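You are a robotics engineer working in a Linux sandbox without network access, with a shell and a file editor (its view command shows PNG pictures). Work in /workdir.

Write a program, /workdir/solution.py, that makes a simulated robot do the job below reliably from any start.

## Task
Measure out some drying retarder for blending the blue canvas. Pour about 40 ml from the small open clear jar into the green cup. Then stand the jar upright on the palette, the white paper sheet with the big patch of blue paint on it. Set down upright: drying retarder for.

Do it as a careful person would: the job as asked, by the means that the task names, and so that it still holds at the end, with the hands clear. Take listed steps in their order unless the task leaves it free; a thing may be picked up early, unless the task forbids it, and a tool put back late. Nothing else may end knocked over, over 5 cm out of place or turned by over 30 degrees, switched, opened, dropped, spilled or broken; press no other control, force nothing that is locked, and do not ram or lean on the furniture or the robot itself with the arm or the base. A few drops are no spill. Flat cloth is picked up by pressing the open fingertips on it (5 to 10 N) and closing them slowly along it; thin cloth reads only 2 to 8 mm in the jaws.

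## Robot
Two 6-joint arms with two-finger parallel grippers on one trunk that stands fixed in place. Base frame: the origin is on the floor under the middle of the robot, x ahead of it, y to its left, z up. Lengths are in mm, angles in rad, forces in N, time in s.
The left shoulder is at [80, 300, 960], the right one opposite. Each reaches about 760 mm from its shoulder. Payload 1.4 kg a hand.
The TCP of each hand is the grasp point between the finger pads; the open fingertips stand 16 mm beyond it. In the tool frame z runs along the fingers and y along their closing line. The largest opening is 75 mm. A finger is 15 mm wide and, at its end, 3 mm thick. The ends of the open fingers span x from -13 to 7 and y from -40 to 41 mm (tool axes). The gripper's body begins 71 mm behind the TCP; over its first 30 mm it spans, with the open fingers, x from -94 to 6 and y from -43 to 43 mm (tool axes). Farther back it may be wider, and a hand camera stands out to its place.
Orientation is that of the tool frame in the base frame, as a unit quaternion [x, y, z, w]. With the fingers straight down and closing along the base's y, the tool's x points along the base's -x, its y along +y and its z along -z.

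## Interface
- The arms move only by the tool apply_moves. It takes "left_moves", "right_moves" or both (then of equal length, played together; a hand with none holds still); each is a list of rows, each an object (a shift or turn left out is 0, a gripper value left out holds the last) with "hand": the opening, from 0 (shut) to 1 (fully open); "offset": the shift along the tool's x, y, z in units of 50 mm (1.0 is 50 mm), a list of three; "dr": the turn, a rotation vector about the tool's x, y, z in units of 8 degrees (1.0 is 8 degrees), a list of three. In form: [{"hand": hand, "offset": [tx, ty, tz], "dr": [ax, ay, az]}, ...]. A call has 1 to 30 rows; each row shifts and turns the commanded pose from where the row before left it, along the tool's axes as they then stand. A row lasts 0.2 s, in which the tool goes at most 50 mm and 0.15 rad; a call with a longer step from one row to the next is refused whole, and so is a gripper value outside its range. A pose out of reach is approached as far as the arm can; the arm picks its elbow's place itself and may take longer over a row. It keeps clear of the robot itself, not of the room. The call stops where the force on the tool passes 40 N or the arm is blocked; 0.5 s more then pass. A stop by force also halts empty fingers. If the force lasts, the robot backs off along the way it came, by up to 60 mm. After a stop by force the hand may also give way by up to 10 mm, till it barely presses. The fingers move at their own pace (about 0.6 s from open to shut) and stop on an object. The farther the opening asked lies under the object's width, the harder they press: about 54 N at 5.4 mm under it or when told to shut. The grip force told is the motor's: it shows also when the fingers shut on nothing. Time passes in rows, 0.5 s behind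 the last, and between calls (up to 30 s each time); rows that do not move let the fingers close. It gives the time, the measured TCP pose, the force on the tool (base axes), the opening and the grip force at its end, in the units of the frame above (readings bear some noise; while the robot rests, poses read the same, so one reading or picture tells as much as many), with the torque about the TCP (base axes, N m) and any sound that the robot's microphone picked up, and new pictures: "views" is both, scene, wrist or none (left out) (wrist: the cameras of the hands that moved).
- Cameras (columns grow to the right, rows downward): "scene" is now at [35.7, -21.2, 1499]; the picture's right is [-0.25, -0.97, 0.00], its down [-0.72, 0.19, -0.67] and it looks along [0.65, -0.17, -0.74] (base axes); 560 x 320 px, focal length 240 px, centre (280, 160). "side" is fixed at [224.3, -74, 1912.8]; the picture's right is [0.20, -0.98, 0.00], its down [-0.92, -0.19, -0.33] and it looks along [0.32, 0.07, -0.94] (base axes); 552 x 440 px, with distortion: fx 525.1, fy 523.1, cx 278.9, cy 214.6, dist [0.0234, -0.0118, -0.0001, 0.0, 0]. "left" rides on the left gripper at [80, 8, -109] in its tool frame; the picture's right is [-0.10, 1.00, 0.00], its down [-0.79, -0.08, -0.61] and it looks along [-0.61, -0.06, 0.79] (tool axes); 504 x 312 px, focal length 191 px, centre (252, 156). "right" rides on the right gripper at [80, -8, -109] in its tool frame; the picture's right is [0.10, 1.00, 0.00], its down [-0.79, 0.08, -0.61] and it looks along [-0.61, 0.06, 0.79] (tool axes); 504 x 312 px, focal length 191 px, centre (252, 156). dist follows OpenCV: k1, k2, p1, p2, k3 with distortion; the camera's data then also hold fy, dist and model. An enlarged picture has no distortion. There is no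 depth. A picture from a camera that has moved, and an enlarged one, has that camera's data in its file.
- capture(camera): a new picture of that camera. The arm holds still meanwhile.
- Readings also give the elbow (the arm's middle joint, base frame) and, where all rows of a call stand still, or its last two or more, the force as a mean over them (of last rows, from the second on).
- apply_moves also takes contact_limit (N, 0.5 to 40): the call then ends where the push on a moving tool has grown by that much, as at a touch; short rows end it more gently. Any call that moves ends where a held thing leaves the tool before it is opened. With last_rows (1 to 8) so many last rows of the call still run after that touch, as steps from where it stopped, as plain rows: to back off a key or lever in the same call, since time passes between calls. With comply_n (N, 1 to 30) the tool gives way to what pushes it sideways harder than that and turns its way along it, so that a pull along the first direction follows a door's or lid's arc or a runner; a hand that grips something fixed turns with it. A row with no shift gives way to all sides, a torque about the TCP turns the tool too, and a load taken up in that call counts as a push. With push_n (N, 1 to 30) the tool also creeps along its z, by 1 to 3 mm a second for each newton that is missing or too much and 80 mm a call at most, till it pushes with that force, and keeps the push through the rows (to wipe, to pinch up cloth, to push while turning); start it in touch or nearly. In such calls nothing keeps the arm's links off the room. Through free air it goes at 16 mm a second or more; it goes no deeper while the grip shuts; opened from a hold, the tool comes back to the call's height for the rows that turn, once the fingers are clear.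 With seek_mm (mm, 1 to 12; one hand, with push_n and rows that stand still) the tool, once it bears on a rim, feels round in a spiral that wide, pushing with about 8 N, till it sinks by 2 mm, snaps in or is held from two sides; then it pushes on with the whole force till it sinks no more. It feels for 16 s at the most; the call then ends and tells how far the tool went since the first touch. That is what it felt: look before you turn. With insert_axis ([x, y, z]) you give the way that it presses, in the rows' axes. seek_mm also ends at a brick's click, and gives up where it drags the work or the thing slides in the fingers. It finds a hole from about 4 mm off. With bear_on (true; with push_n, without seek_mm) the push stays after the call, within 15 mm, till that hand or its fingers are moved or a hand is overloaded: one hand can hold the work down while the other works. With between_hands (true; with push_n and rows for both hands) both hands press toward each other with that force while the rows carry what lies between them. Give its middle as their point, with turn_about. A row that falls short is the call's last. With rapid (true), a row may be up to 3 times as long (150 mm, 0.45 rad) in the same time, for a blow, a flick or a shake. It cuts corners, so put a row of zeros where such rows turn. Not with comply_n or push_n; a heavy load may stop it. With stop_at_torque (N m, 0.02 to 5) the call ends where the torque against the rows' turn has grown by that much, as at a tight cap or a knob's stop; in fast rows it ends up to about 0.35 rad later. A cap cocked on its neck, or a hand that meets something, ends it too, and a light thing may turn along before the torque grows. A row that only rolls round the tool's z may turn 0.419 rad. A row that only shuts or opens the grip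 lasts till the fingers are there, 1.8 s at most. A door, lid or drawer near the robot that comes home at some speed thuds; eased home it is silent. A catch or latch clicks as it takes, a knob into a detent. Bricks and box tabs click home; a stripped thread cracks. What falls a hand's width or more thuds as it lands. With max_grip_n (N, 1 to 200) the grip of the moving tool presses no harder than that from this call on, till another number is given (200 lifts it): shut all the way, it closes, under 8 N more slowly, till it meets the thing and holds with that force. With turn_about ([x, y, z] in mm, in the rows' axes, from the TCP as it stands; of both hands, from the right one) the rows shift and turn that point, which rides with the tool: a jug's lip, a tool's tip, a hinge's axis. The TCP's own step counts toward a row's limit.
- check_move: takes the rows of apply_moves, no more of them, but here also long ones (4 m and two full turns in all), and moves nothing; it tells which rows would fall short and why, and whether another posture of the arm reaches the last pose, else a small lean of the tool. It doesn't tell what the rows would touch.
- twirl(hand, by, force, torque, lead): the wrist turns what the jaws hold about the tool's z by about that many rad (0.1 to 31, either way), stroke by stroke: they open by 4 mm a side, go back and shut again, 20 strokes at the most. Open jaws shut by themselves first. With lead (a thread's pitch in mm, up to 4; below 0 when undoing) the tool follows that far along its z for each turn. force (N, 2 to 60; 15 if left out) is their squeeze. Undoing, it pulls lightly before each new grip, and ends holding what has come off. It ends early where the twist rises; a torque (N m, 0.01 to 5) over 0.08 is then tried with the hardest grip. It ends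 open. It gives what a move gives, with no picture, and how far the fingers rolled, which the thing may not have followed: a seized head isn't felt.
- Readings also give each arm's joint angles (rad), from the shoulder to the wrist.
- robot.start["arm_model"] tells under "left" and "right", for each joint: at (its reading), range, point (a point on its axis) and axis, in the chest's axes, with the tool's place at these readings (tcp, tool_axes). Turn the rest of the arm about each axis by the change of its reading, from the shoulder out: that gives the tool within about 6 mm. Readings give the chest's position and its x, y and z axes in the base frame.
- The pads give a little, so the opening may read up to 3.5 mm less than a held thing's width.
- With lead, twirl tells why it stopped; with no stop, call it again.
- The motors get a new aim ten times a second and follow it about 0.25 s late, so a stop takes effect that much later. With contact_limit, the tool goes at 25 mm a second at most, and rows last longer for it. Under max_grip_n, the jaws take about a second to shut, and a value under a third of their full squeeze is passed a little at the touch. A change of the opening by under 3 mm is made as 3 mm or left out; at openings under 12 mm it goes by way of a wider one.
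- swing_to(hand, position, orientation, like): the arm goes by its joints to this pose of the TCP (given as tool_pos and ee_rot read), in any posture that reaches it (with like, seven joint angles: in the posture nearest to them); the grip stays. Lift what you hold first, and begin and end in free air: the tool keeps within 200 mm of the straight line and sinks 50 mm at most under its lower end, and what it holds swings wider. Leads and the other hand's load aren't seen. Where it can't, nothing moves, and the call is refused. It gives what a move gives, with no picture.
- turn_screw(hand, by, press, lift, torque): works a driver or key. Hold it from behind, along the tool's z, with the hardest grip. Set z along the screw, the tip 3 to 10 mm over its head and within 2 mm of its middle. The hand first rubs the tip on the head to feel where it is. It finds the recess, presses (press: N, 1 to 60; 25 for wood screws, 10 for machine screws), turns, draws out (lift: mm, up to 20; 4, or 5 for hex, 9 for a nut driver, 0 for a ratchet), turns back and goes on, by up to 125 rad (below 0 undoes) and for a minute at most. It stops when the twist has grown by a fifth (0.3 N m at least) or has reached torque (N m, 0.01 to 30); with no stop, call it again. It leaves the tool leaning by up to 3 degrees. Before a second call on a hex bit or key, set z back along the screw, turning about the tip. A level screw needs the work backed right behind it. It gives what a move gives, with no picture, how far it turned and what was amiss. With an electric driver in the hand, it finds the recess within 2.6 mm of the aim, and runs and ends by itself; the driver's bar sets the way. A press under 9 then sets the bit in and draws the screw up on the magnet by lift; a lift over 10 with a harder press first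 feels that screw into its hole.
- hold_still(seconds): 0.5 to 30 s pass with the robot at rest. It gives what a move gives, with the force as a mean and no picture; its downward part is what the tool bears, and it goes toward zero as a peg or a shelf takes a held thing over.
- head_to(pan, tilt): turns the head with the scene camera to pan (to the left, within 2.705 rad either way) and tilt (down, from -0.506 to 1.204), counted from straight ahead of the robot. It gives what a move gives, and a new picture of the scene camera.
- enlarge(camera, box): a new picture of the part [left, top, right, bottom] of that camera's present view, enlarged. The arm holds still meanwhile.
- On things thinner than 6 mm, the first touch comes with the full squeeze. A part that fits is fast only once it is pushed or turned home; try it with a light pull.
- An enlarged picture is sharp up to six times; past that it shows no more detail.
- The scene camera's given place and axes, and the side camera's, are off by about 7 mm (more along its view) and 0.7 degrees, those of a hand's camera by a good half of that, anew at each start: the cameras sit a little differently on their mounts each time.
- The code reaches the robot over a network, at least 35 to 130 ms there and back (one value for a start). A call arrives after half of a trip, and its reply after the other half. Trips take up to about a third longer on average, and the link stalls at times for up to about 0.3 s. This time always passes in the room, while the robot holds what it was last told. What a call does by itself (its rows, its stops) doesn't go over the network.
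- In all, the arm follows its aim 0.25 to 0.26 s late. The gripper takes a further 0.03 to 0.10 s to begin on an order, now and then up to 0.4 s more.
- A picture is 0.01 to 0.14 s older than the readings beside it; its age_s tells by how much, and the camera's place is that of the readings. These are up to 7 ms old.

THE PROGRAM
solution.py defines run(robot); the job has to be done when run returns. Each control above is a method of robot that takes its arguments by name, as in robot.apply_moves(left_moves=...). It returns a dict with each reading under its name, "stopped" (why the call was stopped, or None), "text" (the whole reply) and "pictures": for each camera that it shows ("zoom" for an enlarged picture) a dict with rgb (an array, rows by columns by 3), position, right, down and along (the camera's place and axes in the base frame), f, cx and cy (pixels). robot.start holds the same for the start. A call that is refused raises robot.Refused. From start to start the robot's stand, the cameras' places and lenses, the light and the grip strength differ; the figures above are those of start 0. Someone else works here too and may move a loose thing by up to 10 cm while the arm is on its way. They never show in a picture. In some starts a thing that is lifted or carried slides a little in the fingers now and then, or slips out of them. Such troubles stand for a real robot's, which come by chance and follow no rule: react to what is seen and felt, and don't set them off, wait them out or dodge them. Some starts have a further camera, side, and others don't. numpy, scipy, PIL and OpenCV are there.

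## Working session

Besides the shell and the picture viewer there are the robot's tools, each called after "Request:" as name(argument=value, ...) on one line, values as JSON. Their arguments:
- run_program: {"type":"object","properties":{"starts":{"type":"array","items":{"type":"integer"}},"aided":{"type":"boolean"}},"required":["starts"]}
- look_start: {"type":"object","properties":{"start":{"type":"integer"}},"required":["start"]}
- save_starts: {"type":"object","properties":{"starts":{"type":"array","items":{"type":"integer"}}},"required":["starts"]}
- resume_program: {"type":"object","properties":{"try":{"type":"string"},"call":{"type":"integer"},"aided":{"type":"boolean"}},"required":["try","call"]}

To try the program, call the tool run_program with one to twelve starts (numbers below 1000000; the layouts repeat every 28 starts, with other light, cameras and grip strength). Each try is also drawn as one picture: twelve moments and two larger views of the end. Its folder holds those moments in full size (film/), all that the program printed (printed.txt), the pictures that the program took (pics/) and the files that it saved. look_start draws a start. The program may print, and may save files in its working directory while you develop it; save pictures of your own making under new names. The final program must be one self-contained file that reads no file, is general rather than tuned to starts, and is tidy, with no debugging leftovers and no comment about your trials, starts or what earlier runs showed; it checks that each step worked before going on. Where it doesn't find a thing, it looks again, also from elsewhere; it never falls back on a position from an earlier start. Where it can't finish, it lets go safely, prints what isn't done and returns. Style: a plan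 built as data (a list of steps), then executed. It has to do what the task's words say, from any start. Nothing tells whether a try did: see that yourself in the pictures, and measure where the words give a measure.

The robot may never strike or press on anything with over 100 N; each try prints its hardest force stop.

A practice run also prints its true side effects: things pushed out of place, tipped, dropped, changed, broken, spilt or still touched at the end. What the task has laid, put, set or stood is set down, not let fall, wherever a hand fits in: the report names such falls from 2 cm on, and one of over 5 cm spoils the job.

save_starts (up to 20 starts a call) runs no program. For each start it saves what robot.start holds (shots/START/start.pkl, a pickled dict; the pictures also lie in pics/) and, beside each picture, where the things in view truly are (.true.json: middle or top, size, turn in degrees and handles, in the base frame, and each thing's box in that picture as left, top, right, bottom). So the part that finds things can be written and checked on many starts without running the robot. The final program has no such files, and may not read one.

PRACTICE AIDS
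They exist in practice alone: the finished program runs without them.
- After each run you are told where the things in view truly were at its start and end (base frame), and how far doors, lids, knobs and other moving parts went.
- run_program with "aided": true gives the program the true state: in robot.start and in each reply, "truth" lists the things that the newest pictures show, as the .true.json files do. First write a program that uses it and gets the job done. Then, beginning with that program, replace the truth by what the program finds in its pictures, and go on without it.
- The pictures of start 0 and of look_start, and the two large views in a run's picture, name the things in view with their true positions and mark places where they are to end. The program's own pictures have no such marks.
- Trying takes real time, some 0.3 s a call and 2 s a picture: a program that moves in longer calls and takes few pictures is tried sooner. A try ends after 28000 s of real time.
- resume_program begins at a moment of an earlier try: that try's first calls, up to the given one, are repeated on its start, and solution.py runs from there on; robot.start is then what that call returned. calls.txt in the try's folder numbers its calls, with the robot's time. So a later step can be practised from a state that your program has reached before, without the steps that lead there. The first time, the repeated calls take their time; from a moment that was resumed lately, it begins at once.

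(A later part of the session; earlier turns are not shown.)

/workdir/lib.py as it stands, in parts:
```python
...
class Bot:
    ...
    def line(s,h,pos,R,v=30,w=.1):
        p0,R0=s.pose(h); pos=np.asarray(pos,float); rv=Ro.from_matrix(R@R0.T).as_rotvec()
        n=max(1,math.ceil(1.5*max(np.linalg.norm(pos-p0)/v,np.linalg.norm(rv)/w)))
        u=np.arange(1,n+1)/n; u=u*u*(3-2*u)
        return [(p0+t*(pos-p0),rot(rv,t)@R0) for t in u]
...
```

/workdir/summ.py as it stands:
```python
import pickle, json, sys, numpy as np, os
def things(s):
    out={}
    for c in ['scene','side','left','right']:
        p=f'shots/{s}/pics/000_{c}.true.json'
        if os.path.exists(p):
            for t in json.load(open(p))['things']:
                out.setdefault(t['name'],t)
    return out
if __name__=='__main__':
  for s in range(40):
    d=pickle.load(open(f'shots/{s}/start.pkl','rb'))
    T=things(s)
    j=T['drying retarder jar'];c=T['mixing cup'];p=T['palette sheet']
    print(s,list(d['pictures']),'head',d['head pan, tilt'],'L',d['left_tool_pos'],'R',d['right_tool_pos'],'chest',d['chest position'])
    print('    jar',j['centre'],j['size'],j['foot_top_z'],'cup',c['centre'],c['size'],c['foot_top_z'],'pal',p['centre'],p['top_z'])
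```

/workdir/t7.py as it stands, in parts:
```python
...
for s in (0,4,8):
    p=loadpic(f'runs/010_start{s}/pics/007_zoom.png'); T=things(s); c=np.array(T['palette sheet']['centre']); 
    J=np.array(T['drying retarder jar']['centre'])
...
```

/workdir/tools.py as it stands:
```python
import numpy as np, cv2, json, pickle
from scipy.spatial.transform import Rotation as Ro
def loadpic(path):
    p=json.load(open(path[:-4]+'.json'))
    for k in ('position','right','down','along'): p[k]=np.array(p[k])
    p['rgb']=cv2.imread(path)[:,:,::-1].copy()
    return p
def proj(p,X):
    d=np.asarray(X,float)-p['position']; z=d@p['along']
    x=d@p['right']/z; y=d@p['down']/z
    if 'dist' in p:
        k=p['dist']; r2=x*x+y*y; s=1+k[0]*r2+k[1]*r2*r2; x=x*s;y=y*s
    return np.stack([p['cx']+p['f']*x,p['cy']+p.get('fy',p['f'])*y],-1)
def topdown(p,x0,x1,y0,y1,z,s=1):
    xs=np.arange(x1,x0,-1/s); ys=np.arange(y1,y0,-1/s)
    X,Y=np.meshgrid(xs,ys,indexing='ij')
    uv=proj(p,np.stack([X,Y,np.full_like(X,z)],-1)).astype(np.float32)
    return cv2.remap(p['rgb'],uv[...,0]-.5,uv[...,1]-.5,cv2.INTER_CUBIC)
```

View /workdir/view/a.png

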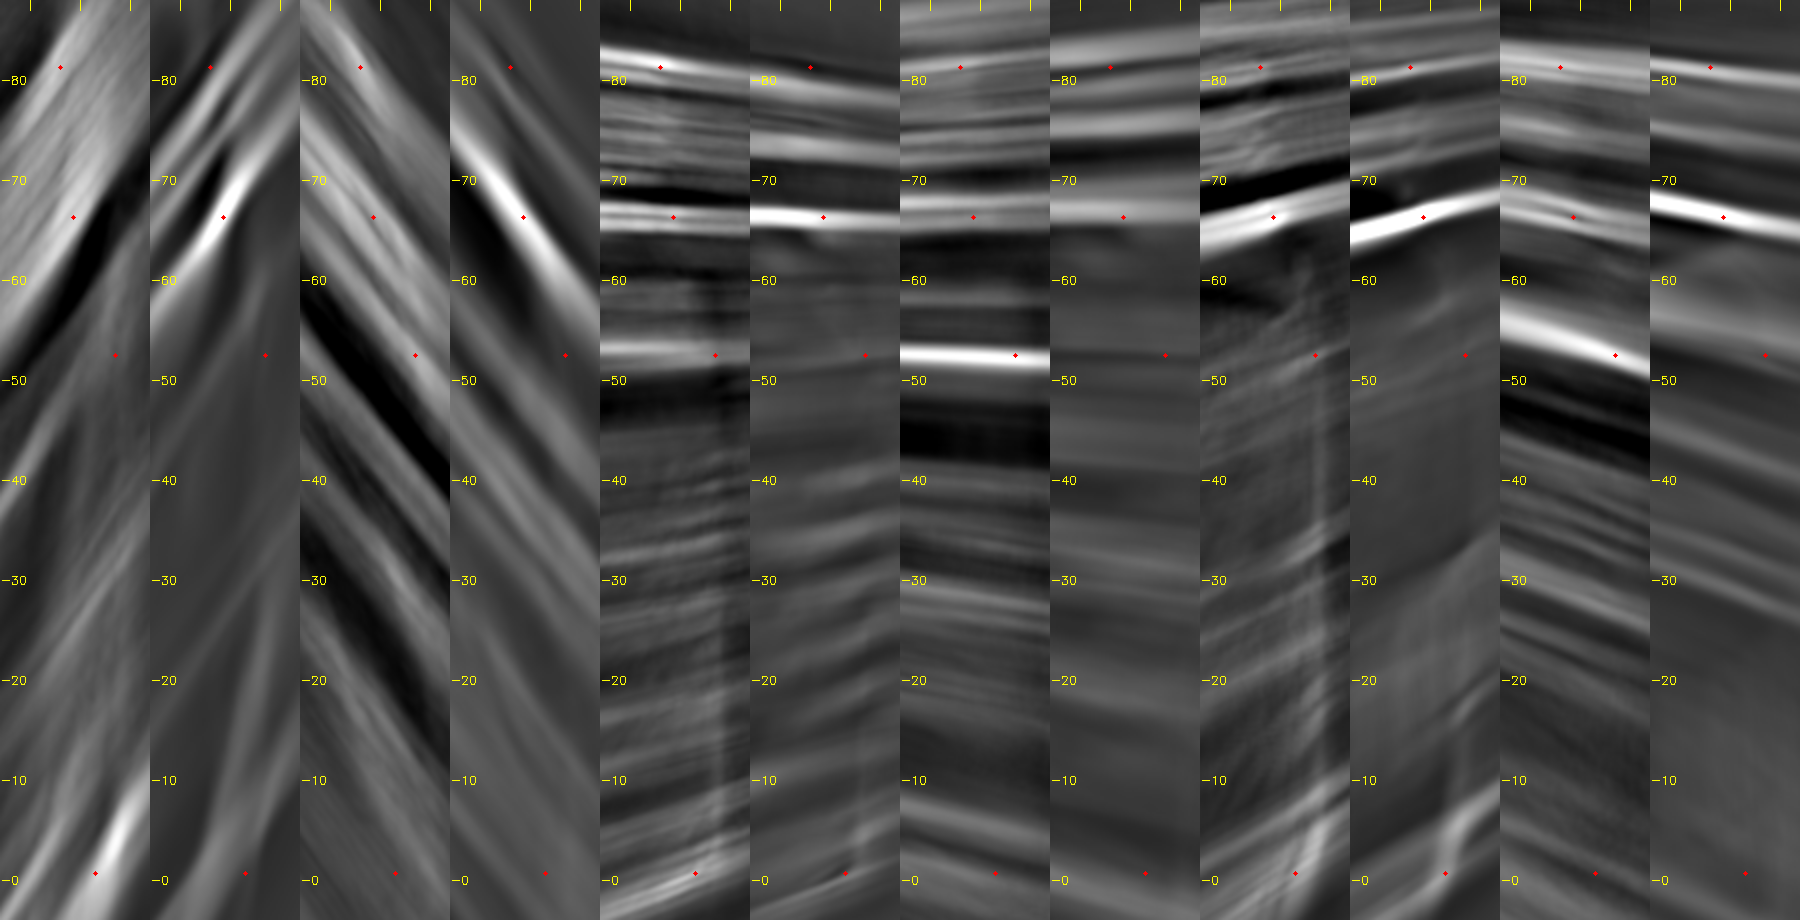

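```bash
mkdir -p /workdir/src; cd /workdir/src; cat > 1_geometry.py <<'E'
"""Pour 40 ml of drying retarder into the green cup, then stand the jar on the palette.

The left hand pours and the right hand, which reaches the palette, sets the jar down.
The amount is measured by the fall of the level in the jar. Lengths are in mm.
"""
import math

import cv2
import numpy as np
from scipy.spatial.transform import Rotation

UP = np.array([0.0, 0.0, 1.0])
SHOULDERS = {"left": np.array([60.0, 300.0]), "right": np.array([60.0, -300.0])}


# ------------------------------------------------------------------ geometry

def unit(v):
    return v / np.linalg.norm(v, axis=-1, keepdims=True)


def turn(axis, degrees):
    return Rotation.from_rotvec(np.asarray(axis, float) * math.radians(degrees)).as_matrix()


def turn_vector(matrix):
    """The rotation vector of a matrix, in degrees."""
    return np.degrees(Rotation.from_matrix(matrix).as_rotvec())


def level_direction(heading):
    return turn(UP, heading)[:, 0]


def heading_of(v):
    return math.degrees(math.atan2(v[1], v[0]))


def angle_between(a, b):
    return math.degrees(math.acos(np.clip(a @ b, -1, 1)))


def leaning(axis):
    """The shortest turn that takes the vertical to this axis."""
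    return turn(unit(np.cross(UP, axis) + 1e-12), angle_between(UP, axis))


def pointing(heading, pitch):
    """A hand that points along a heading, pitched up from straight down."""
    return turn(UP, heading) @ turn([0, 1, 0], -pitch) @ np.diag([-1.0, 1.0, -1.0])


class Pose:
    def __init__(self, p=(0, 0, 0), R=np.eye(3)):
        self.p, self.R = np.array(p, float), R

    def __matmul__(self, other):
        return Pose(self.at(other.p), self.R @ other.R)

    def inv(self):
        return Pose(-self.R.T @ self.p, self.R.T)

    def at(self, point):
        return self.p + np.asarray(point, float) @ self.R.T

    def shifted(self, by):
        return Pose(self.p + by, self.R)

    def facing(self, heading):
        """The same place and z axis, with the x axis toward a heading."""
        return Pose(self.p, leaning(self.axis) @ turn(UP, heading))

    def toward(self, other, share):
        return Pose(self.p + share * (other.p - self.p),
                    turn(turn_vector(other.R @ self.R.T), share) @ self.R)

    def gap(self, other):
        """Distance and angle to another pose."""
        return np.linalg.norm(other.p - self.p), np.linalg.norm(turn_vector(other.R @ self.R.T))

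    @property
    def axis(self):
        return self.R[:, 2]


E
cat > 2_vision.py <<'E'
# ------------------------------------------------------------------ pictures

class View:
    """A picture with the pose of its camera (x right, y down, z along)."""

    def __init__(self, rgb, pose, f, centre):
        self.rgb, self.pose, self.f, self.centre = rgb, pose, f, centre

    @classmethod
    def of(cls, picture):
        axes = np.column_stack([picture["right"], picture["down"], picture["along"]])
        pose = Pose(picture["position"], Rotation.from_matrix(axes).as_matrix())
        return cls(picture["rgb"], pose, picture["f"], np.array([picture["cx"], picture["cy"]], float))

    def posed(self, pose):
        return View(self.rgb, pose, self.f, self.centre)

    def within(self, frame):
        return self.posed(frame.inv() @ self.pose)

    def project(self, points):
        local = (np.asarray(points, float) - self.pose.p) @ self.pose.R
        return self.centre + self.f * local[..., :2] / np.maximum(local[..., 2:], 1)

    def ray(self, pixel):
        return self.pose.R @ np.append((pixel - self.centre) / self.f, 1)

    def scale(self, point):
        """Pixels per mm at a point."""
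        return self.f / max((point - self.pose.p) @ self.pose.axis, 1)

    def box(self, point, radius):
        """The part of the picture to enlarge for a ball around a point."""
        size = np.array(self.rgb.shape[1::-1], float)
        half = size / 2 * np.clip(2 * radius * self.scale(point) / size[1], 1 / 6, 1)
        middle = np.clip(self.project(point), half, size - half)
        return [int(round(v)) for v in (*(middle - half), *(middle + half))]

    def log_colour(self):
        return np.log(self.rgb.astype(np.float32) + 30)


def blur(image, sigma):
    return cv2.GaussianBlur(image, (0, 0), max(sigma, 0.5))


def sample(image, pixels):
    flat = (pixels - 0.5).reshape(-1, pixels.shape[-2], 2).astype(np.float32)
    parts = [cv2.remap(image, flat[i:i + 30000], None, cv2.INTER_LINEAR) for i in range(0, len(flat), 30000)]
    return np.concatenate(parts).reshape(pixels.shape[:-1] + image.shape[2:])


def blobs(mask, least):
    """The pixels (column, row) of each connected part of a mask, the largest first."""
    _, labels, stats, _ = cv2.connectedComponentsWithStats(mask.astype(np.uint8))
    order = [k for k in 1 + np.argsort(-stats[1:, 4]) if stats[k, 4] >= least]
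    return [np.argwhere(labels == k)[:, ::-1] + 0.5 for k in order[:5]]


def climb(score, start, spread, stages):
    """Random search for the best parameters, in stages of (step size, data)."""
    rng, best = np.random.default_rng(0), start[None]
    for step, data in stages:
        for _ in range(3):
            noise = step * rng.normal(size=(150, len(spread))) @ spread
            tried = np.vstack([best, best[rng.integers(0, len(best), 150)] + noise])
            scores = score(data, tried)
            best = tried[np.argsort(-scores)[:8]]
    return float(scores.max()), best[0]


def edge_field(image, scale):
    """Per pixel: cosine and sine of twice the edge direction, and thin dark lines."""
    smooth = blur(image, 0.7)
    gx, gy = cv2.Scharr(smooth, -1, 1, 0) / 32, cv2.Scharr(smooth, -1, 0, 1) / 32
    xx, yy, xy = (gx * gx).sum(2), (gy * gy).sum(2), (gx * gy).sum(2)
    energy = xx + yy + max(8 * np.median(xx + yy), 2e-4)
    width = 2 * int(1.3 * scale + 0.5) + 1
    dark = cv2.morphologyEx(smooth.mean(2), cv2.MORPH_BLACKHAT, np.ones((width, width), np.uint8))
    field = np.dstack([(xx - yy) / energy, 2 * xy / energy, 2 * dark / (dark + 0.25)])
    return field - 0.8 * blur(field, 5 * scale)


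class RoundThing:
    """The outline of a round vessel, and its fit to a picture.

    rings: radius, height, arc (degrees from the side that faces the camera), weight as an
    edge, weight as a dark line. sides: two points (radius, height) and a weight.
    A placement is a row: x, y and z of the base, and the lean toward x and y in degrees.
    """

    def __init__(self, height, rings, sides, image):
        self.height, self.rings, self.sides, self.image = height, rings, sides, image

    @staticmethod
    def axes(placements):
        return unit(np.column_stack([np.radians(placements[:, 3:]), np.ones(len(placements))]))

    def outline(self, eye, placements):
        base, axis = placements[:, :3], self.axes(placements)
        eye_height = ((eye - base) * axis).sum(1, keepdims=True)
        front = eye - base - eye_height * axis
        eye_range = np.linalg.norm(front, axis=1, keepdims=True)
        points, tangents, weights = [], [], []

        def add(point, tangent, weight):
            parts = np.broadcast_arrays(*point, *tangent, eye_range)
            points.append(np.stack(parts[:3], -1))
            tangents.append(np.stack(parts[3:6], -1))
            weights.extend([weight] * parts[0].shape[1])

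        for r, z, arc, edge, dark in self.rings:
            a = np.radians(np.arange(arc[0] + 4, arc[1], 8))
            add((r * np.cos(a), r * np.sin(a), z), (-np.sin(a), np.cos(a), 0), (edge, dark))
        for low, high, edge in self.sides:
            r, z = np.linspace(low, high, max(3, int((high[1] - low[1]) / 3))).T
            slope = (high[0] - low[0]) / (high[1] - low[1])
            cos = np.clip((r + slope * (eye_height - z)) / eye_range, -0.95, 0.95)
            for sin in (np.sqrt(1 - cos ** 2), -np.sqrt(1 - cos ** 2)):
                add((r * cos, r * sin, z), (slope * cos, slope * sin, 1), (edge, 0))
        frames = np.stack([unit(front), np.cross(axis, unit(front)), axis], 1)
        return (base[:, None] + np.hstack(points) @ frames, np.hstack(tangents) @ frames,
                np.array(weights) / np.sum(weights))

    def template(self, view, placements):
        points, tangents, weights = self.outline(view.pose.p, placements)
        pixels = view.project(points)
        tx, ty = np.moveaxis(unit(view.project(points + 0.1 * tangents) - pixels), -1, 0)
        edge, dark = weights.T
        return pixels, np.stack([edge * (ty * ty - tx * tx), -2 * edge * tx * ty, dark + 0 * tx], -1)

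    def scores(self, view, field, placements):
        pixels, weights = self.template(view, placements)
        return (sample(field, pixels) * weights).sum((1, 2))

    def fit(self, view, guess, shift, depth, lean):
        """Score and pose of the best match within a shift, a depth and a lean of the guess."""
        view, middle = view.within(guess), 0.55 * self.height
        scale, distance = view.scale(middle * UP), np.linalg.norm(middle * UP - view.pose.p)
        raw = edge_field(self.image(view), scale)
        along = unit(middle * UP - view.pose.p)
        across = unit(np.cross(UP, along))
        moves = np.zeros((5, 5))
        moves[:3, :3] = along, across, np.cross(along, across)
        moves[3:, :2], moves[3:, 3:] = -math.radians(middle) * np.eye(2), np.eye(2)

        depths = np.linspace(-depth, depth, 2 * math.ceil(depth / (0.035 * distance)) + 1)
        leans = np.linspace(-lean, lean, 2 * math.ceil(lean / 3) + 1)
        coarse = np.array([(d, 0, 0, a, b) for d in depths for a in leans for b in leans]) @ moves
        steps = np.arange(-shift, shift + 1, max(1.2, shift / 24))
        slides = np.stack(np.meshgrid(steps, steps), -1).reshape(-1, 1, 2)
        stages = [(step, blur(raw, step * scale)) for step in (0.9, 0.6, 0.35, 0.2)]
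        matches = []
        for placement, pixels, weights in zip(coarse, *self.template(view, coarse)):
            scores = sample(stages[0][1], pixels + slides * scale).reshape(len(slides), -1) @ weights.ravel()
            slide = slides[scores.argmax(), 0] * scale / view.scale(placement[:3] + middle * UP)
            matches.append((scores.max(), placement + np.append(view.pose.R[:, :2] @ slide, [0, 0])))
        seeds = []
        for _, placement in sorted(matches, key=lambda match: -match[0]):
            if all(np.linalg.norm((placement - seed) * [0.5, 0.5, 1, 0.5, 0.5]) > 3 for seed in seeds):
                seeds.append(placement)

        spread = moves * np.array([distance / 70, 0.7, 0.7, min(lean, 1.2), min(lean, 1.2)])[:, None]
        results = [climb(lambda field, tried: self.scores(view, field, tried), seed, spread, stages)
                   for seed in seeds[:5]]
        score, best = max(results, key=lambda result: result[0])
        return score, guess @ Pose(best[:3], leaning(self.axes(best[None])[0]))


def green_share(view):
    """Per pixel, 0 to 1: how surely it has the colour of the cup."""
    red, green, blue = np.moveaxis(blur(view.log_colour(), 0.7), -1, 0)
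    return np.clip((green - np.maximum(red, blue) - 0.04) / 0.16, 0, 1)


def cup_image(view):
    """The cup's silhouette, and its shading, which shows the near rim."""
    share = green_share(view)
    inside = cv2.erode((share > 0.5).astype(np.float32), np.ones((5, 5), np.uint8))
    shade = view.log_colour()[..., 1]
    around = blur(shade * inside, 4) / (blur(inside, 4) + 1e-6)
    return np.dstack([0.1 * share, 0.3 * inside * (shade - around)])


JAR = RoundThing(82, image=View.log_colour,
                 rings=[(28, 81.5, (-180, 180), 1, 0), (29.3, 66.3, (-100, 100), 0.7, 1),
                        (29.3, 66.3, (100, 260), 0.3, 0.3), (33.5, 52.5, (110, 250), 0.7, 0),
                        (32, 1, (-80, 80), 0.5, 0)],
                 sides=[((33.5, 6), (33.5, 56), 1.5), ((33, 58), (29, 64.5), 1), ((28, 68), (28, 80), 0.7)])
CUP = RoundThing(100, image=cup_image,
                 rings=[(36.5, 99.5, (85, 275), 1, 0), (35.5, 99.5, (-70, 70), 0.4, 0), (27, 0.5, (-80, 80), 1, 0)],
                 sides=[((27.3, 3), (36, 96), 1)])

# The edge of an open finger as its hand's camera sees it, in the tool frame.
FINGER_EDGE = np.array([[6, 58.4, -42.9], [6, 44.6, -11.6], [5.5, 40.4, 15], [5.3, 38.3, 15],
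                        [-4.9, 37.5, 12.9], [-18.3, 37.5, -2], [-34.9, 37.5, -30.2]])


def mount_error(view):
    """Score and shift of a hand camera, given in the tool frame, that puts the fingers in place."""
    pieces = np.diff(FINGER_EDGE, axis=0)
    points = (FINGER_EDGE[:-1] + np.linspace(0.1, 0.9, 9)[:, None, None] * pieces).reshape(-1, 3)
    tangents = np.tile(pieces, (9, 1))
    points, tangents = np.vstack([points, points * [1, -1, 1]]), np.vstack([tangents, tangents * [-1, 1, -1]])
    normals = unit(view.project(points + 0.01 * tangents) - view.project(points)) @ [[0, 1], [-1, 0]]
    grey, scale = view.log_colour().mean(2), view.scale(np.zeros(3))

    def score(stage, shifts):
        (reach, image), pixels = stage, view.project(points - shifts[:, None])
        return np.tanh(4 * (sample(image, pixels + reach * normals) - sample(image, pixels - reach * normals))).mean(1)

    stages = [(step, (step * scale, blur(grey, 0.7 * step * scale))) for step in (1.2, 0.6, 0.3)]
    shifts = np.stack(np.meshgrid(*[np.arange(-12, 12.1, 1.5)] * 3), -1).reshape(-1, 3)
    return climb(score, shifts[score(stages[0][1], shifts).argmax()], 0.8 * np.eye(3), stages)


def cup_candidates(view):
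    """Where green blobs would stand if they had the size of the cup."""
    for pixels in blobs(green_share(view) > 0.5, 60):
        ray = view.ray(pixels.mean(0))
        steep = abs(unit(ray)[2])
        area = 6300 * math.sqrt(1 - steep ** 2) + 3200 * steep
        depth = view.f * math.sqrt(area * np.linalg.norm(ray) / len(pixels))
        yield Pose(view.pose.p + depth * ray - 0.55 * CUP.height * UP)


def jar_candidates(view, centre, span):
    """The best matches of the jar's outline on the table within a span (x, y) of a centre."""
    scale = view.scale(centre)
    field = blur(edge_field(view.log_colour(), scale), 1.3 * scale)
    xs, ys = (np.arange(c - s, c + s, 3.0) for c, s in zip(centre, span))
    rows = [np.array([(x, y, centre[2], 0, 0) for y in ys]) for x in xs]
    scores = np.concatenate([JAR.scores(view, field, row) for row in rows])
    places = np.vstack(rows)[:, :3]
    for _ in range(4):
        best = places[scores.argmax()]
        scores[np.linalg.norm(places - best, axis=1) < 35] = -1
        yield Pose(best)


def level_from_above(view, jar):
    """Contrast and height of the liquid's surface, which shows as a faintly green disc."""
    view = view.within(jar.facing(heading_of(view.pose.p - jar.p)))
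    tint = blur(view.log_colour() @ np.float32([-0.5, 1, -0.5]), 0.8)
    levels = np.arange(6, 58, 0.1)

    def rim_contrast(arc):
        a = np.radians(np.arange(*arc, 1.5))
        ring = np.column_stack([np.cos(a), np.sin(a), 0 * a])
        mean = lambda r: sample(tint, view.project(r * ring + levels[:, None, None] * UP)).mean(1)
        return sum(mean(32.3 - d) - mean(32.3 + d) for d in (0.5, 1, 1.5)) / 3

    contrast = rim_contrast((-50, 50)) + rim_contrast((140, 220))
    return contrast.max(), levels[contrast.argmax()]


def bare_spot(view, centre, span):
    """The bare paper between the palette's two patches of paint, or None if they don't show."""
    xs, ys = (np.arange(c - s, c + s, 2.0) for c, s in zip(centre, span))
    grid = np.stack(np.meshgrid(xs, ys, [centre[2]]), -1)[:, :, 0]
    red, green, blue = np.moveaxis(sample(view.log_colour(), view.project(grid)), -1, 0)
    blueness = blue - (red + green) / 2
    blueness -= np.median(blueness)
    disc = cv2.getStructuringElement(cv2.MORPH_ELLIPSE, (7, 7))
    paint = cv2.morphologyEx((blueness > 0.7).astype(np.uint8), cv2.MORPH_OPEN, disc[::2, ::2])
    for pixels in blobs(cv2.morphologyEx(paint, cv2.MORPH_CLOSE, disc), 1200):
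        points = grid[pixels[:, 1].astype(int), pixels[:, 0].astype(int), :2]
        variances, axes = np.linalg.eigh(np.cov(points.T))
        width, length = 4 * np.sqrt(variances)
        if not (65 < width < 115 and 125 < length < 190):
            continue
        middle, across = points.mean(0), axes[:, 0]
        beside = lambda side: blueness[np.linalg.norm(grid[..., :2] - middle - 72 * side, axis=-1) < 25].sum()
        across = max((across, -across), key=beside)
        along = np.array([-across[1], across[0]])
        return np.append(middle - 88 * along + 55 * across, centre[2])
    return None


E
cat > 3_liquid.py <<'E'
# ------------------------------------------------------------------ the liquid

JAR_INSIDE = np.array([(2, 30), (5, 32.3), (56, 32.3), (65, 27.3), (82, 27.3)])   # height, radius
LIP = np.array([27.3, 0, 82])
HEIGHTS = np.arange(JAR_INSIDE[0, 0] + 0.25, JAR_INSIDE[-1, 0], 0.5)
RADII = np.interp(HEIGHTS, *JAR_INSIDE.T)
TILTS = np.arange(5, 89, 0.5)


def volume_at_level(level):
    return np.interp(level, HEIGHTS + 0.25, np.cumsum(np.pi * RADII ** 2) * 0.5 / 1000)


def volume_at_tilt(tilt):
    """The ml that stay in the jar at a tilt."""
    chord = np.clip((LIP[0] - (LIP[2] - HEIGHTS) / math.tan(math.radians(tilt))) / RADII, -1, 1)
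    return np.sum(RADII ** 2 * (np.arccos(chord) - chord * np.sqrt(1 - chord ** 2))) * 0.5 / 1000


def tilt_for_volume(volume):
    return float(np.interp(-volume, [-volume_at_tilt(tilt) for tilt in TILTS], TILTS))


E
cat 1_geometry.py 2_vision.py 3_liquid.py > ../core.py; cd ..; cat > t12.py <<'E'
from core import *
from tools import loadpic
from summ import things
from plot import grid
import time
np.set_printoptions(precision=1,suppress=True,linewidth=200)
print([(t,round(volume_at_tilt(t))) for t in range(45,88,3)]); print([(l,round(volume_at_level(l))) for l in (15,20,25,30,35,40,45,82)])
for s in (0,2,3,4,5,6,7,8):
    T=things(s); C=np.array(T['mixing cup']['centre'])-[0,0,50]; J=np.array(T['drying retarder jar']['centre'])-[0,0,41]; P=np.array(T['palette sheet']['centre'])
    v,z,j=[View.of(loadpic(f'runs/010_start{s}/pics/{n}.png')) for n in ('006_scene','007_zoom','008_zoom')]
    c=list(cup_candidates(v)); sc,cp=CUP.fit(z,c[0],20,50,0); t=time.time()
    jc=list(jar_candidates(z,np.array([520,-50,cp.p[2]]),(200,330))); t=time.time()-t
    sj,jp=JAR.fit(j,jc[0],15,25,0); sp=bare_spot(v,np.array([600,0,cp.p[2]]),(300,600)); sp2=bare_spot(z,np.array([600,-200,cp.p[2]]),(200,300))
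    print(s,len(c),c[0].p-C,round(sc,2),cp.p-C,'jar',jc[0].p-J,round(t,1),round(sj,2),jp.p-J,'lev %.3f %.1f'%level_from_above(j,jp),'spot',None if sp is None else sp-P,None if sp2 is None else sp2-P)
E
python3 t12.py
```

```text
[(45, 166), (48, 156), (51, 145), (54, 133), (57, 119), (60, 106), (63, 93), (66, 81), (69, 69), (72, 58), (75, 47), (78, 37), (81, 28), (84, 20), (87, 13)]
[(15, 42), (20, 58), (25, 75), (30, 91), (35, 107), (40, 124), (45, 140), (82, 241)]
0 1 [ 55.1  17.8 -36.4] 0.41 [14.9  2.6 -4.4] jar [14.  -3.  -4.4] 0.7 0.53 [ 3.  -0.5  7.4] lev 0.043 29.6 spot [-42.9  25.2  -6.4] [-41.9  24.2  -6.4]
2 1 [ 77.   28.4 -62.9] 0.32 [ 23.8   2.6 -13.4] jar [ 19.   -8.  -13.4] 0.7 0.47 [ 2.8 -5.7  6.2] lev 0.042 29.6 spot [-37.7  14.8 -15.4] [-37.6  13.7 -15.4]
3 1 [ 36.8  13.9 -30. ] 0.4 [ 15.7   5.4 -15.6] jar [  5.    0.  -15.6] 0.6 0.48 [-5.4  3.5 -6. ] lev 0.033 28.1 spot [-64.   33.3 -17.6] [-63.   32.5 -17.6]
4 1 [ 22.4  39.1 -24.8] 0.31 [-0.2 23.3 -7. ] jar [-2. 17. -7.] 0.6 0.49 [-4.3 16.2 -5.2] lev 0.039 33.9 spot [-60.3  45.1  -9. ] [-60.5  45.1  -9. ]
5 2 [ 209.3  123.6 -211.5] 0.14 [ 167.8  114.2 -197.6] jar [ 145.    -5.  -197.6] 0.5 0.23 [  83.9   -2.7 -130. ] lev 0.023 39.1 spot None [ 245.6 -111.3 -199.6]
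6 1 [ 99.9  35.2 -88.6] 0.23 [ 45.6  13.3 -55.1] jar [ 47.  -18.  -55.1] 0.6 0.46 [-0.8 -4.   0.5] lev 0.035 29.2 spot [ -1.2  -3.  -57.1] [ -2.6   6.4 -57.1]
7 1 [ 48.3  17.9 -42.8] 0.31 [ 17.8  -0.5 -17.5] jar [ 13.   -7.  -17.5] 0.7 0.46 [  6.5  -8.6 -11. ] lev 0.044 34.4 spot [-48.7  19.  -19.5] [-48.9  18.5 -19.5]
8 1 [ 49.   40.2 -64.8] 0.19 [  1.3   5.7 -12.9] jar [  3.    2.  -12.9] 0.8 0.48 [  2.5   2.8 -13.1] lev 0.038 32.7 spot [-54.3  32.5 -14.9] [-54.8  31.3 -14.9]
```

```bash
cd /workdir; cat > t13.py <<'E'
from core import *
from tools import loadpic
from summ import things
from plot import grid
ims=[[],[],[],[]]
for s in (0,2,3,4,5,6,7,8):
    T=things(s); C=np.array(T['mixing cup']['centre'])
    z=View.of(loadpic(f'runs/010_start{s}/pics/007_zoom.png')); u=z.project(C).astype(int)
    cut=lambda a: cv2.resize(a[max(u[1]-60,0):u[1]+60,max(u[0]-55,0):u[0]+55],(220,240),interpolation=cv2.INTER_CUBIC)
    g=lambda a: cv2.cvtColor(np.clip(a*255,0,255).astype(np.uint8),cv2.COLOR_GRAY2BGR)
    L=blur(z.log_colour(),.7)
    ims[0].append(cut(z.rgb[:,:,::-1])); ims[1].append(cut(g(green_share(z)))); ims[2].append(cut(g(.3+2*(L[...,1]-(L[...,0]+L[...,2])/2))));
    c=z.rgb[u[1]-25:u[1]+25:8,u[0]]; print(s,c.tolist())
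cv2.imwrite('view/a.png',grid(sum(ims,[]),8))
E
python3 t13.py
```

```text
0 [[23, 58, 29], [21, 54, 28], [39, 66, 51], [43, 68, 54], [46, 70, 55], [50, 73, 56], [53, 73, 54]]
2 [[24, 52, 23], [22, 49, 20], [52, 81, 52], [45, 63, 45], [51, 66, 49], [60, 74, 50], [74, 82, 57]]
3 [[17, 47, 21], [15, 45, 19], [16, 45, 18], [35, 55, 42], [39, 58, 43], [40, 59, 43], [43, 61, 44]]
4 [[17, 47, 19], [71, 102, 78], [44, 63, 50], [44, 64, 48], [46, 66, 49], [49, 69, 52], [42, 62, 48]]
5 [[16, 45, 22], [15, 42, 20], [13, 39, 17], [37, 56, 43], [38, 57, 45], [36, 55, 42], [35, 54, 43]]
6 [[15, 42, 21], [14, 39, 19], [15, 42, 19], [27, 47, 38], [34, 52, 42], [35, 53, 41], [42, 57, 42]]
7 [[16, 43, 15], [16, 41, 18], [7, 32, 8], [33, 52, 40], [38, 55, 41], [46, 61, 45], [56, 67, 49]]
8 [[16, 45, 21], [15, 43, 20], [13, 41, 18], [62, 95, 71], [33, 53, 43], [35, 55, 43], [35, 55, 43]]
```

View /workdir/view/a.png

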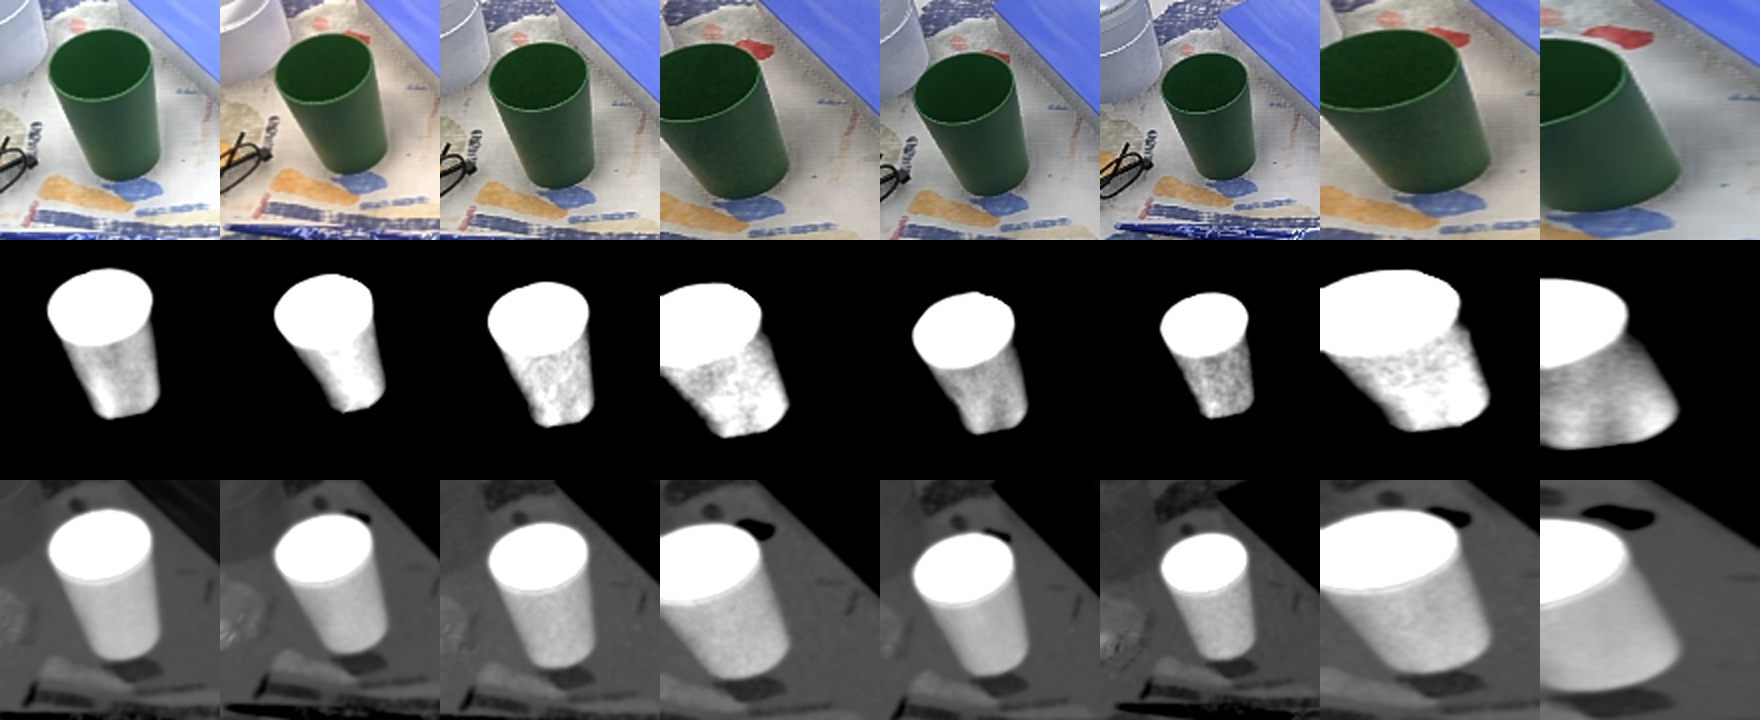

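```bash
cd /workdir; python3 - <<'E'
s=open('src/2_vision.py').read()
a=s.index('def green_share'); b=s.index('JAR = RoundThing')
s=s[:a]+s[b:]
s=s.replace('''    def __init__(self, height, rings, sides, image):
        self.height, self.rings, self.sides, self.image = height, rings, sides, image''','''    def __init__(self, height, rings, sides):
        self.height, self.rings, self.sides = height, rings, sides''')
s=s.replace('self.image(view)','view.log_colour()').replace(' image=View.log_colour,','').replace(' image=cup_image,','')
s=s.replace('''    for pixels in blobs(green_share(view) > 0.5, 60):''','''    red, green, blue = np.moveaxis(blur(view.log_colour(), 0.7), -1, 0)
    for pixels in blobs((green - (red + blue) / 2 > 0.1) & (green > np.maximum(red, blue)), 60):''')
s=s.replace('rings=[(36.5, 99.5, (85, 275), 1, 0), (35.5, 99.5, (-70, 70), 0.4, 0), (27, 0.5, (-80, 80), 1, 0)]','rings=[(36.5, 99.5, (85, 275), 1, 0), (34.5, 100, (-70, 70), 0.6, 0), (27, 0.5, (-80, 80), 1, 0)]')
open('src/2_vision.py','w').write(s)
E
cat src/[123]_*.py > core.py; python3 t12.py; cat > draw.py <<'E'
from core import *
def draw(view,thing,pose,k=1.0,col=(0,0,255),im=None):
    if im is None: im=cv2.resize(view.rgb[:,:,::-1],None,fx=k,fy=k,interpolation=cv2.INTER_CUBIC)
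    for u in thing.template(view.within(pose),np.zeros((1,5)))[0][0]: cv2.circle(im,(int(u[0]*k),int(u[1]*k)),1,col,-1)
    return im
E
```

```text
[(45, 166), (48, 156), (51, 145), (54, 133), (57, 119), (60, 106), (63, 93), (66, 81), (69, 69), (72, 58), (75, 47), (78, 37), (81, 28), (84, 20), (87, 13)]
[(15, 42), (20, 58), (25, 75), (30, 91), (35, 107), (40, 124), (45, 140), (82, 241)]
0 1 [25.7  6.5 -8.1] 0.54 [ 2.7 -1.7  6.8] jar [2.  0.  6.8] 0.7 0.53 [ 3.2 -0.6  7.2] lev 0.042 29.5 spot [-54.3  31.1   4.8] [-54.   29.3   4.8]
2 1 [ 36.5   9.4 -20.7] 0.51 [ 5.7 -6.2  5.4] jar [ 4.  -5.   5.4] 0.8 0.48 [ 2.5 -5.6  6.5] lev 0.043 29.5 spot [-55.4  23.4   3.4] [-55.3  21.9   3.4]
3 1 [ 16.1   6.7 -10.5] 0.54 [ 1.1  0.7 -2.4] jar [-7.   3.  -2.4] 0.7 0.48 [-5.   3.4 -6.4] lev 0.033 28.0 spot [-77.   40.1  -4.4] [-76.2  39.   -4.4]
4 1 [ 1.5 25.8 -2.5] 0.45 [-13.8  15.2   7.1] jar [-11.   17.    7.1] 0.6 0.5 [-4.5 16.2 -4.9] lev 0.040 33.9 spot [-73.3  49.3   5.1] [-73.4  49.6   5.1]
5 1 [ 15.3  19.6 -21.3] 0.52 [-5.   8.6 -7. ] jar [-5. 10. -7.] 0.8 0.46 [-3.4  9.4 -7.9] lev 0.040 28.3 spot [-65.7  44.   -9. ] [-65.7  42.8  -9. ]
6 1 [ 28.2   7.3 -19.9] 0.52 [-4.2 -4.5  3.2] jar [-1.  -3.   3.2] 0.7 0.47 [-1.  -3.9  0.8] lev 0.035 29.2 spot [-60.4  26.8   1.2] [-60.6  25.8   1.2]
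7 1 [ 22.2   3.2 -15.2] 0.47 [ 3.7 -8.1 -3. ] jar [ 1. -7. -3.] 0.7 0.46 [  7.   -8.7 -11.6] lev 0.044 34.4 spot [-62.   24.6  -5. ] [-62.3  23.7  -5. ]
8 1 [ 13.4  14.4 -20.6] 0.3 [-3.6  1.5 -7.4] jar [ 0.   2.  -7.4] 0.7 0.48 [  2.2   2.9 -12.6] lev 0.038 32.6 spot [-59.2  33.6  -9.4] [-59.3  33.1  -9.4]
```

```bash
cd /workdir; cat runs/*/printed.txt | grep -E '^\s+\||STOP' | sed 's/[0-9.]\+/N/g' | sort | uniq -c | sort -rn | head -20; cat runs/010_start0/pics/013_zoom.json | head -c 700; echo; python3 -c "
import pickle
d=pickle.load(open('shots/0/start.pkl','rb')); print({k:v for k,v in d['pictures']['left'].items() if k!='rgb'}); print(d.keys())
import glob
for f in glob.glob('runs/*/log.pkl'):
    for t,r in pickle.load(open(f,'rb')):
        if r.get('stopped'): print(f,r['stopped'])
"
```

```text
     10    | left hand out of reach, approached as far as the arm can: row N (row N: the arm can't take that pose from this posture; short by N mm and N rad)
      1 STOP stopped in row N (left hand): the held thing left the tool; the commanded pose is now the measured one
      1    | taken
      1    | stopped in row N (left hand): the held thing left the tool; the commanded pose is now the measured one
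{"position": [394.0, 20.2, 923.4], "right": [0.6985, 0.7113, 0.0781], "down": [-0.0552, -0.0553, 0.997], "along": [0.7134, -0.7008, 0.0006], "f": 458.9, "cx": 244.8, "cy": 208.8, "age_s": 0.108}
{'position': array([317.2, 309.2, 994.3]), 'right': array([ 0.0965,  0.9954, -0.0067]), 'down': array([ 0.7853, -0.072 ,  0.615 ]), 'along': array([ 0.6116, -0.0646, -0.7886]), 'f': 191.2, 'cx': 252.0, 'cy': 156.0, 'age_s': 0.107}
dict_keys(['stopped', 'text', 'time', 'left_tool_pos', 'left_ee_rot', 'left_contact_force', 'left_ft_torque', 'left_opening', 'left_gripper_force', 'left_joint angles', 'left_elbow', 'right_tool_pos', 'right_ee_rot', 'right_contact_force', 'right_ft_torque', 'right_opening', 'right_gripper_force', 'right_joint angles', 'right_elbow', 'chest position', 'chest axes', 'head pan, tilt', 'pictures', 'arm_model'])
runs/006_start1/log.pkl stopped in row 9 (left hand): the held thing left the tool; the commanded pose is now the measured one
```

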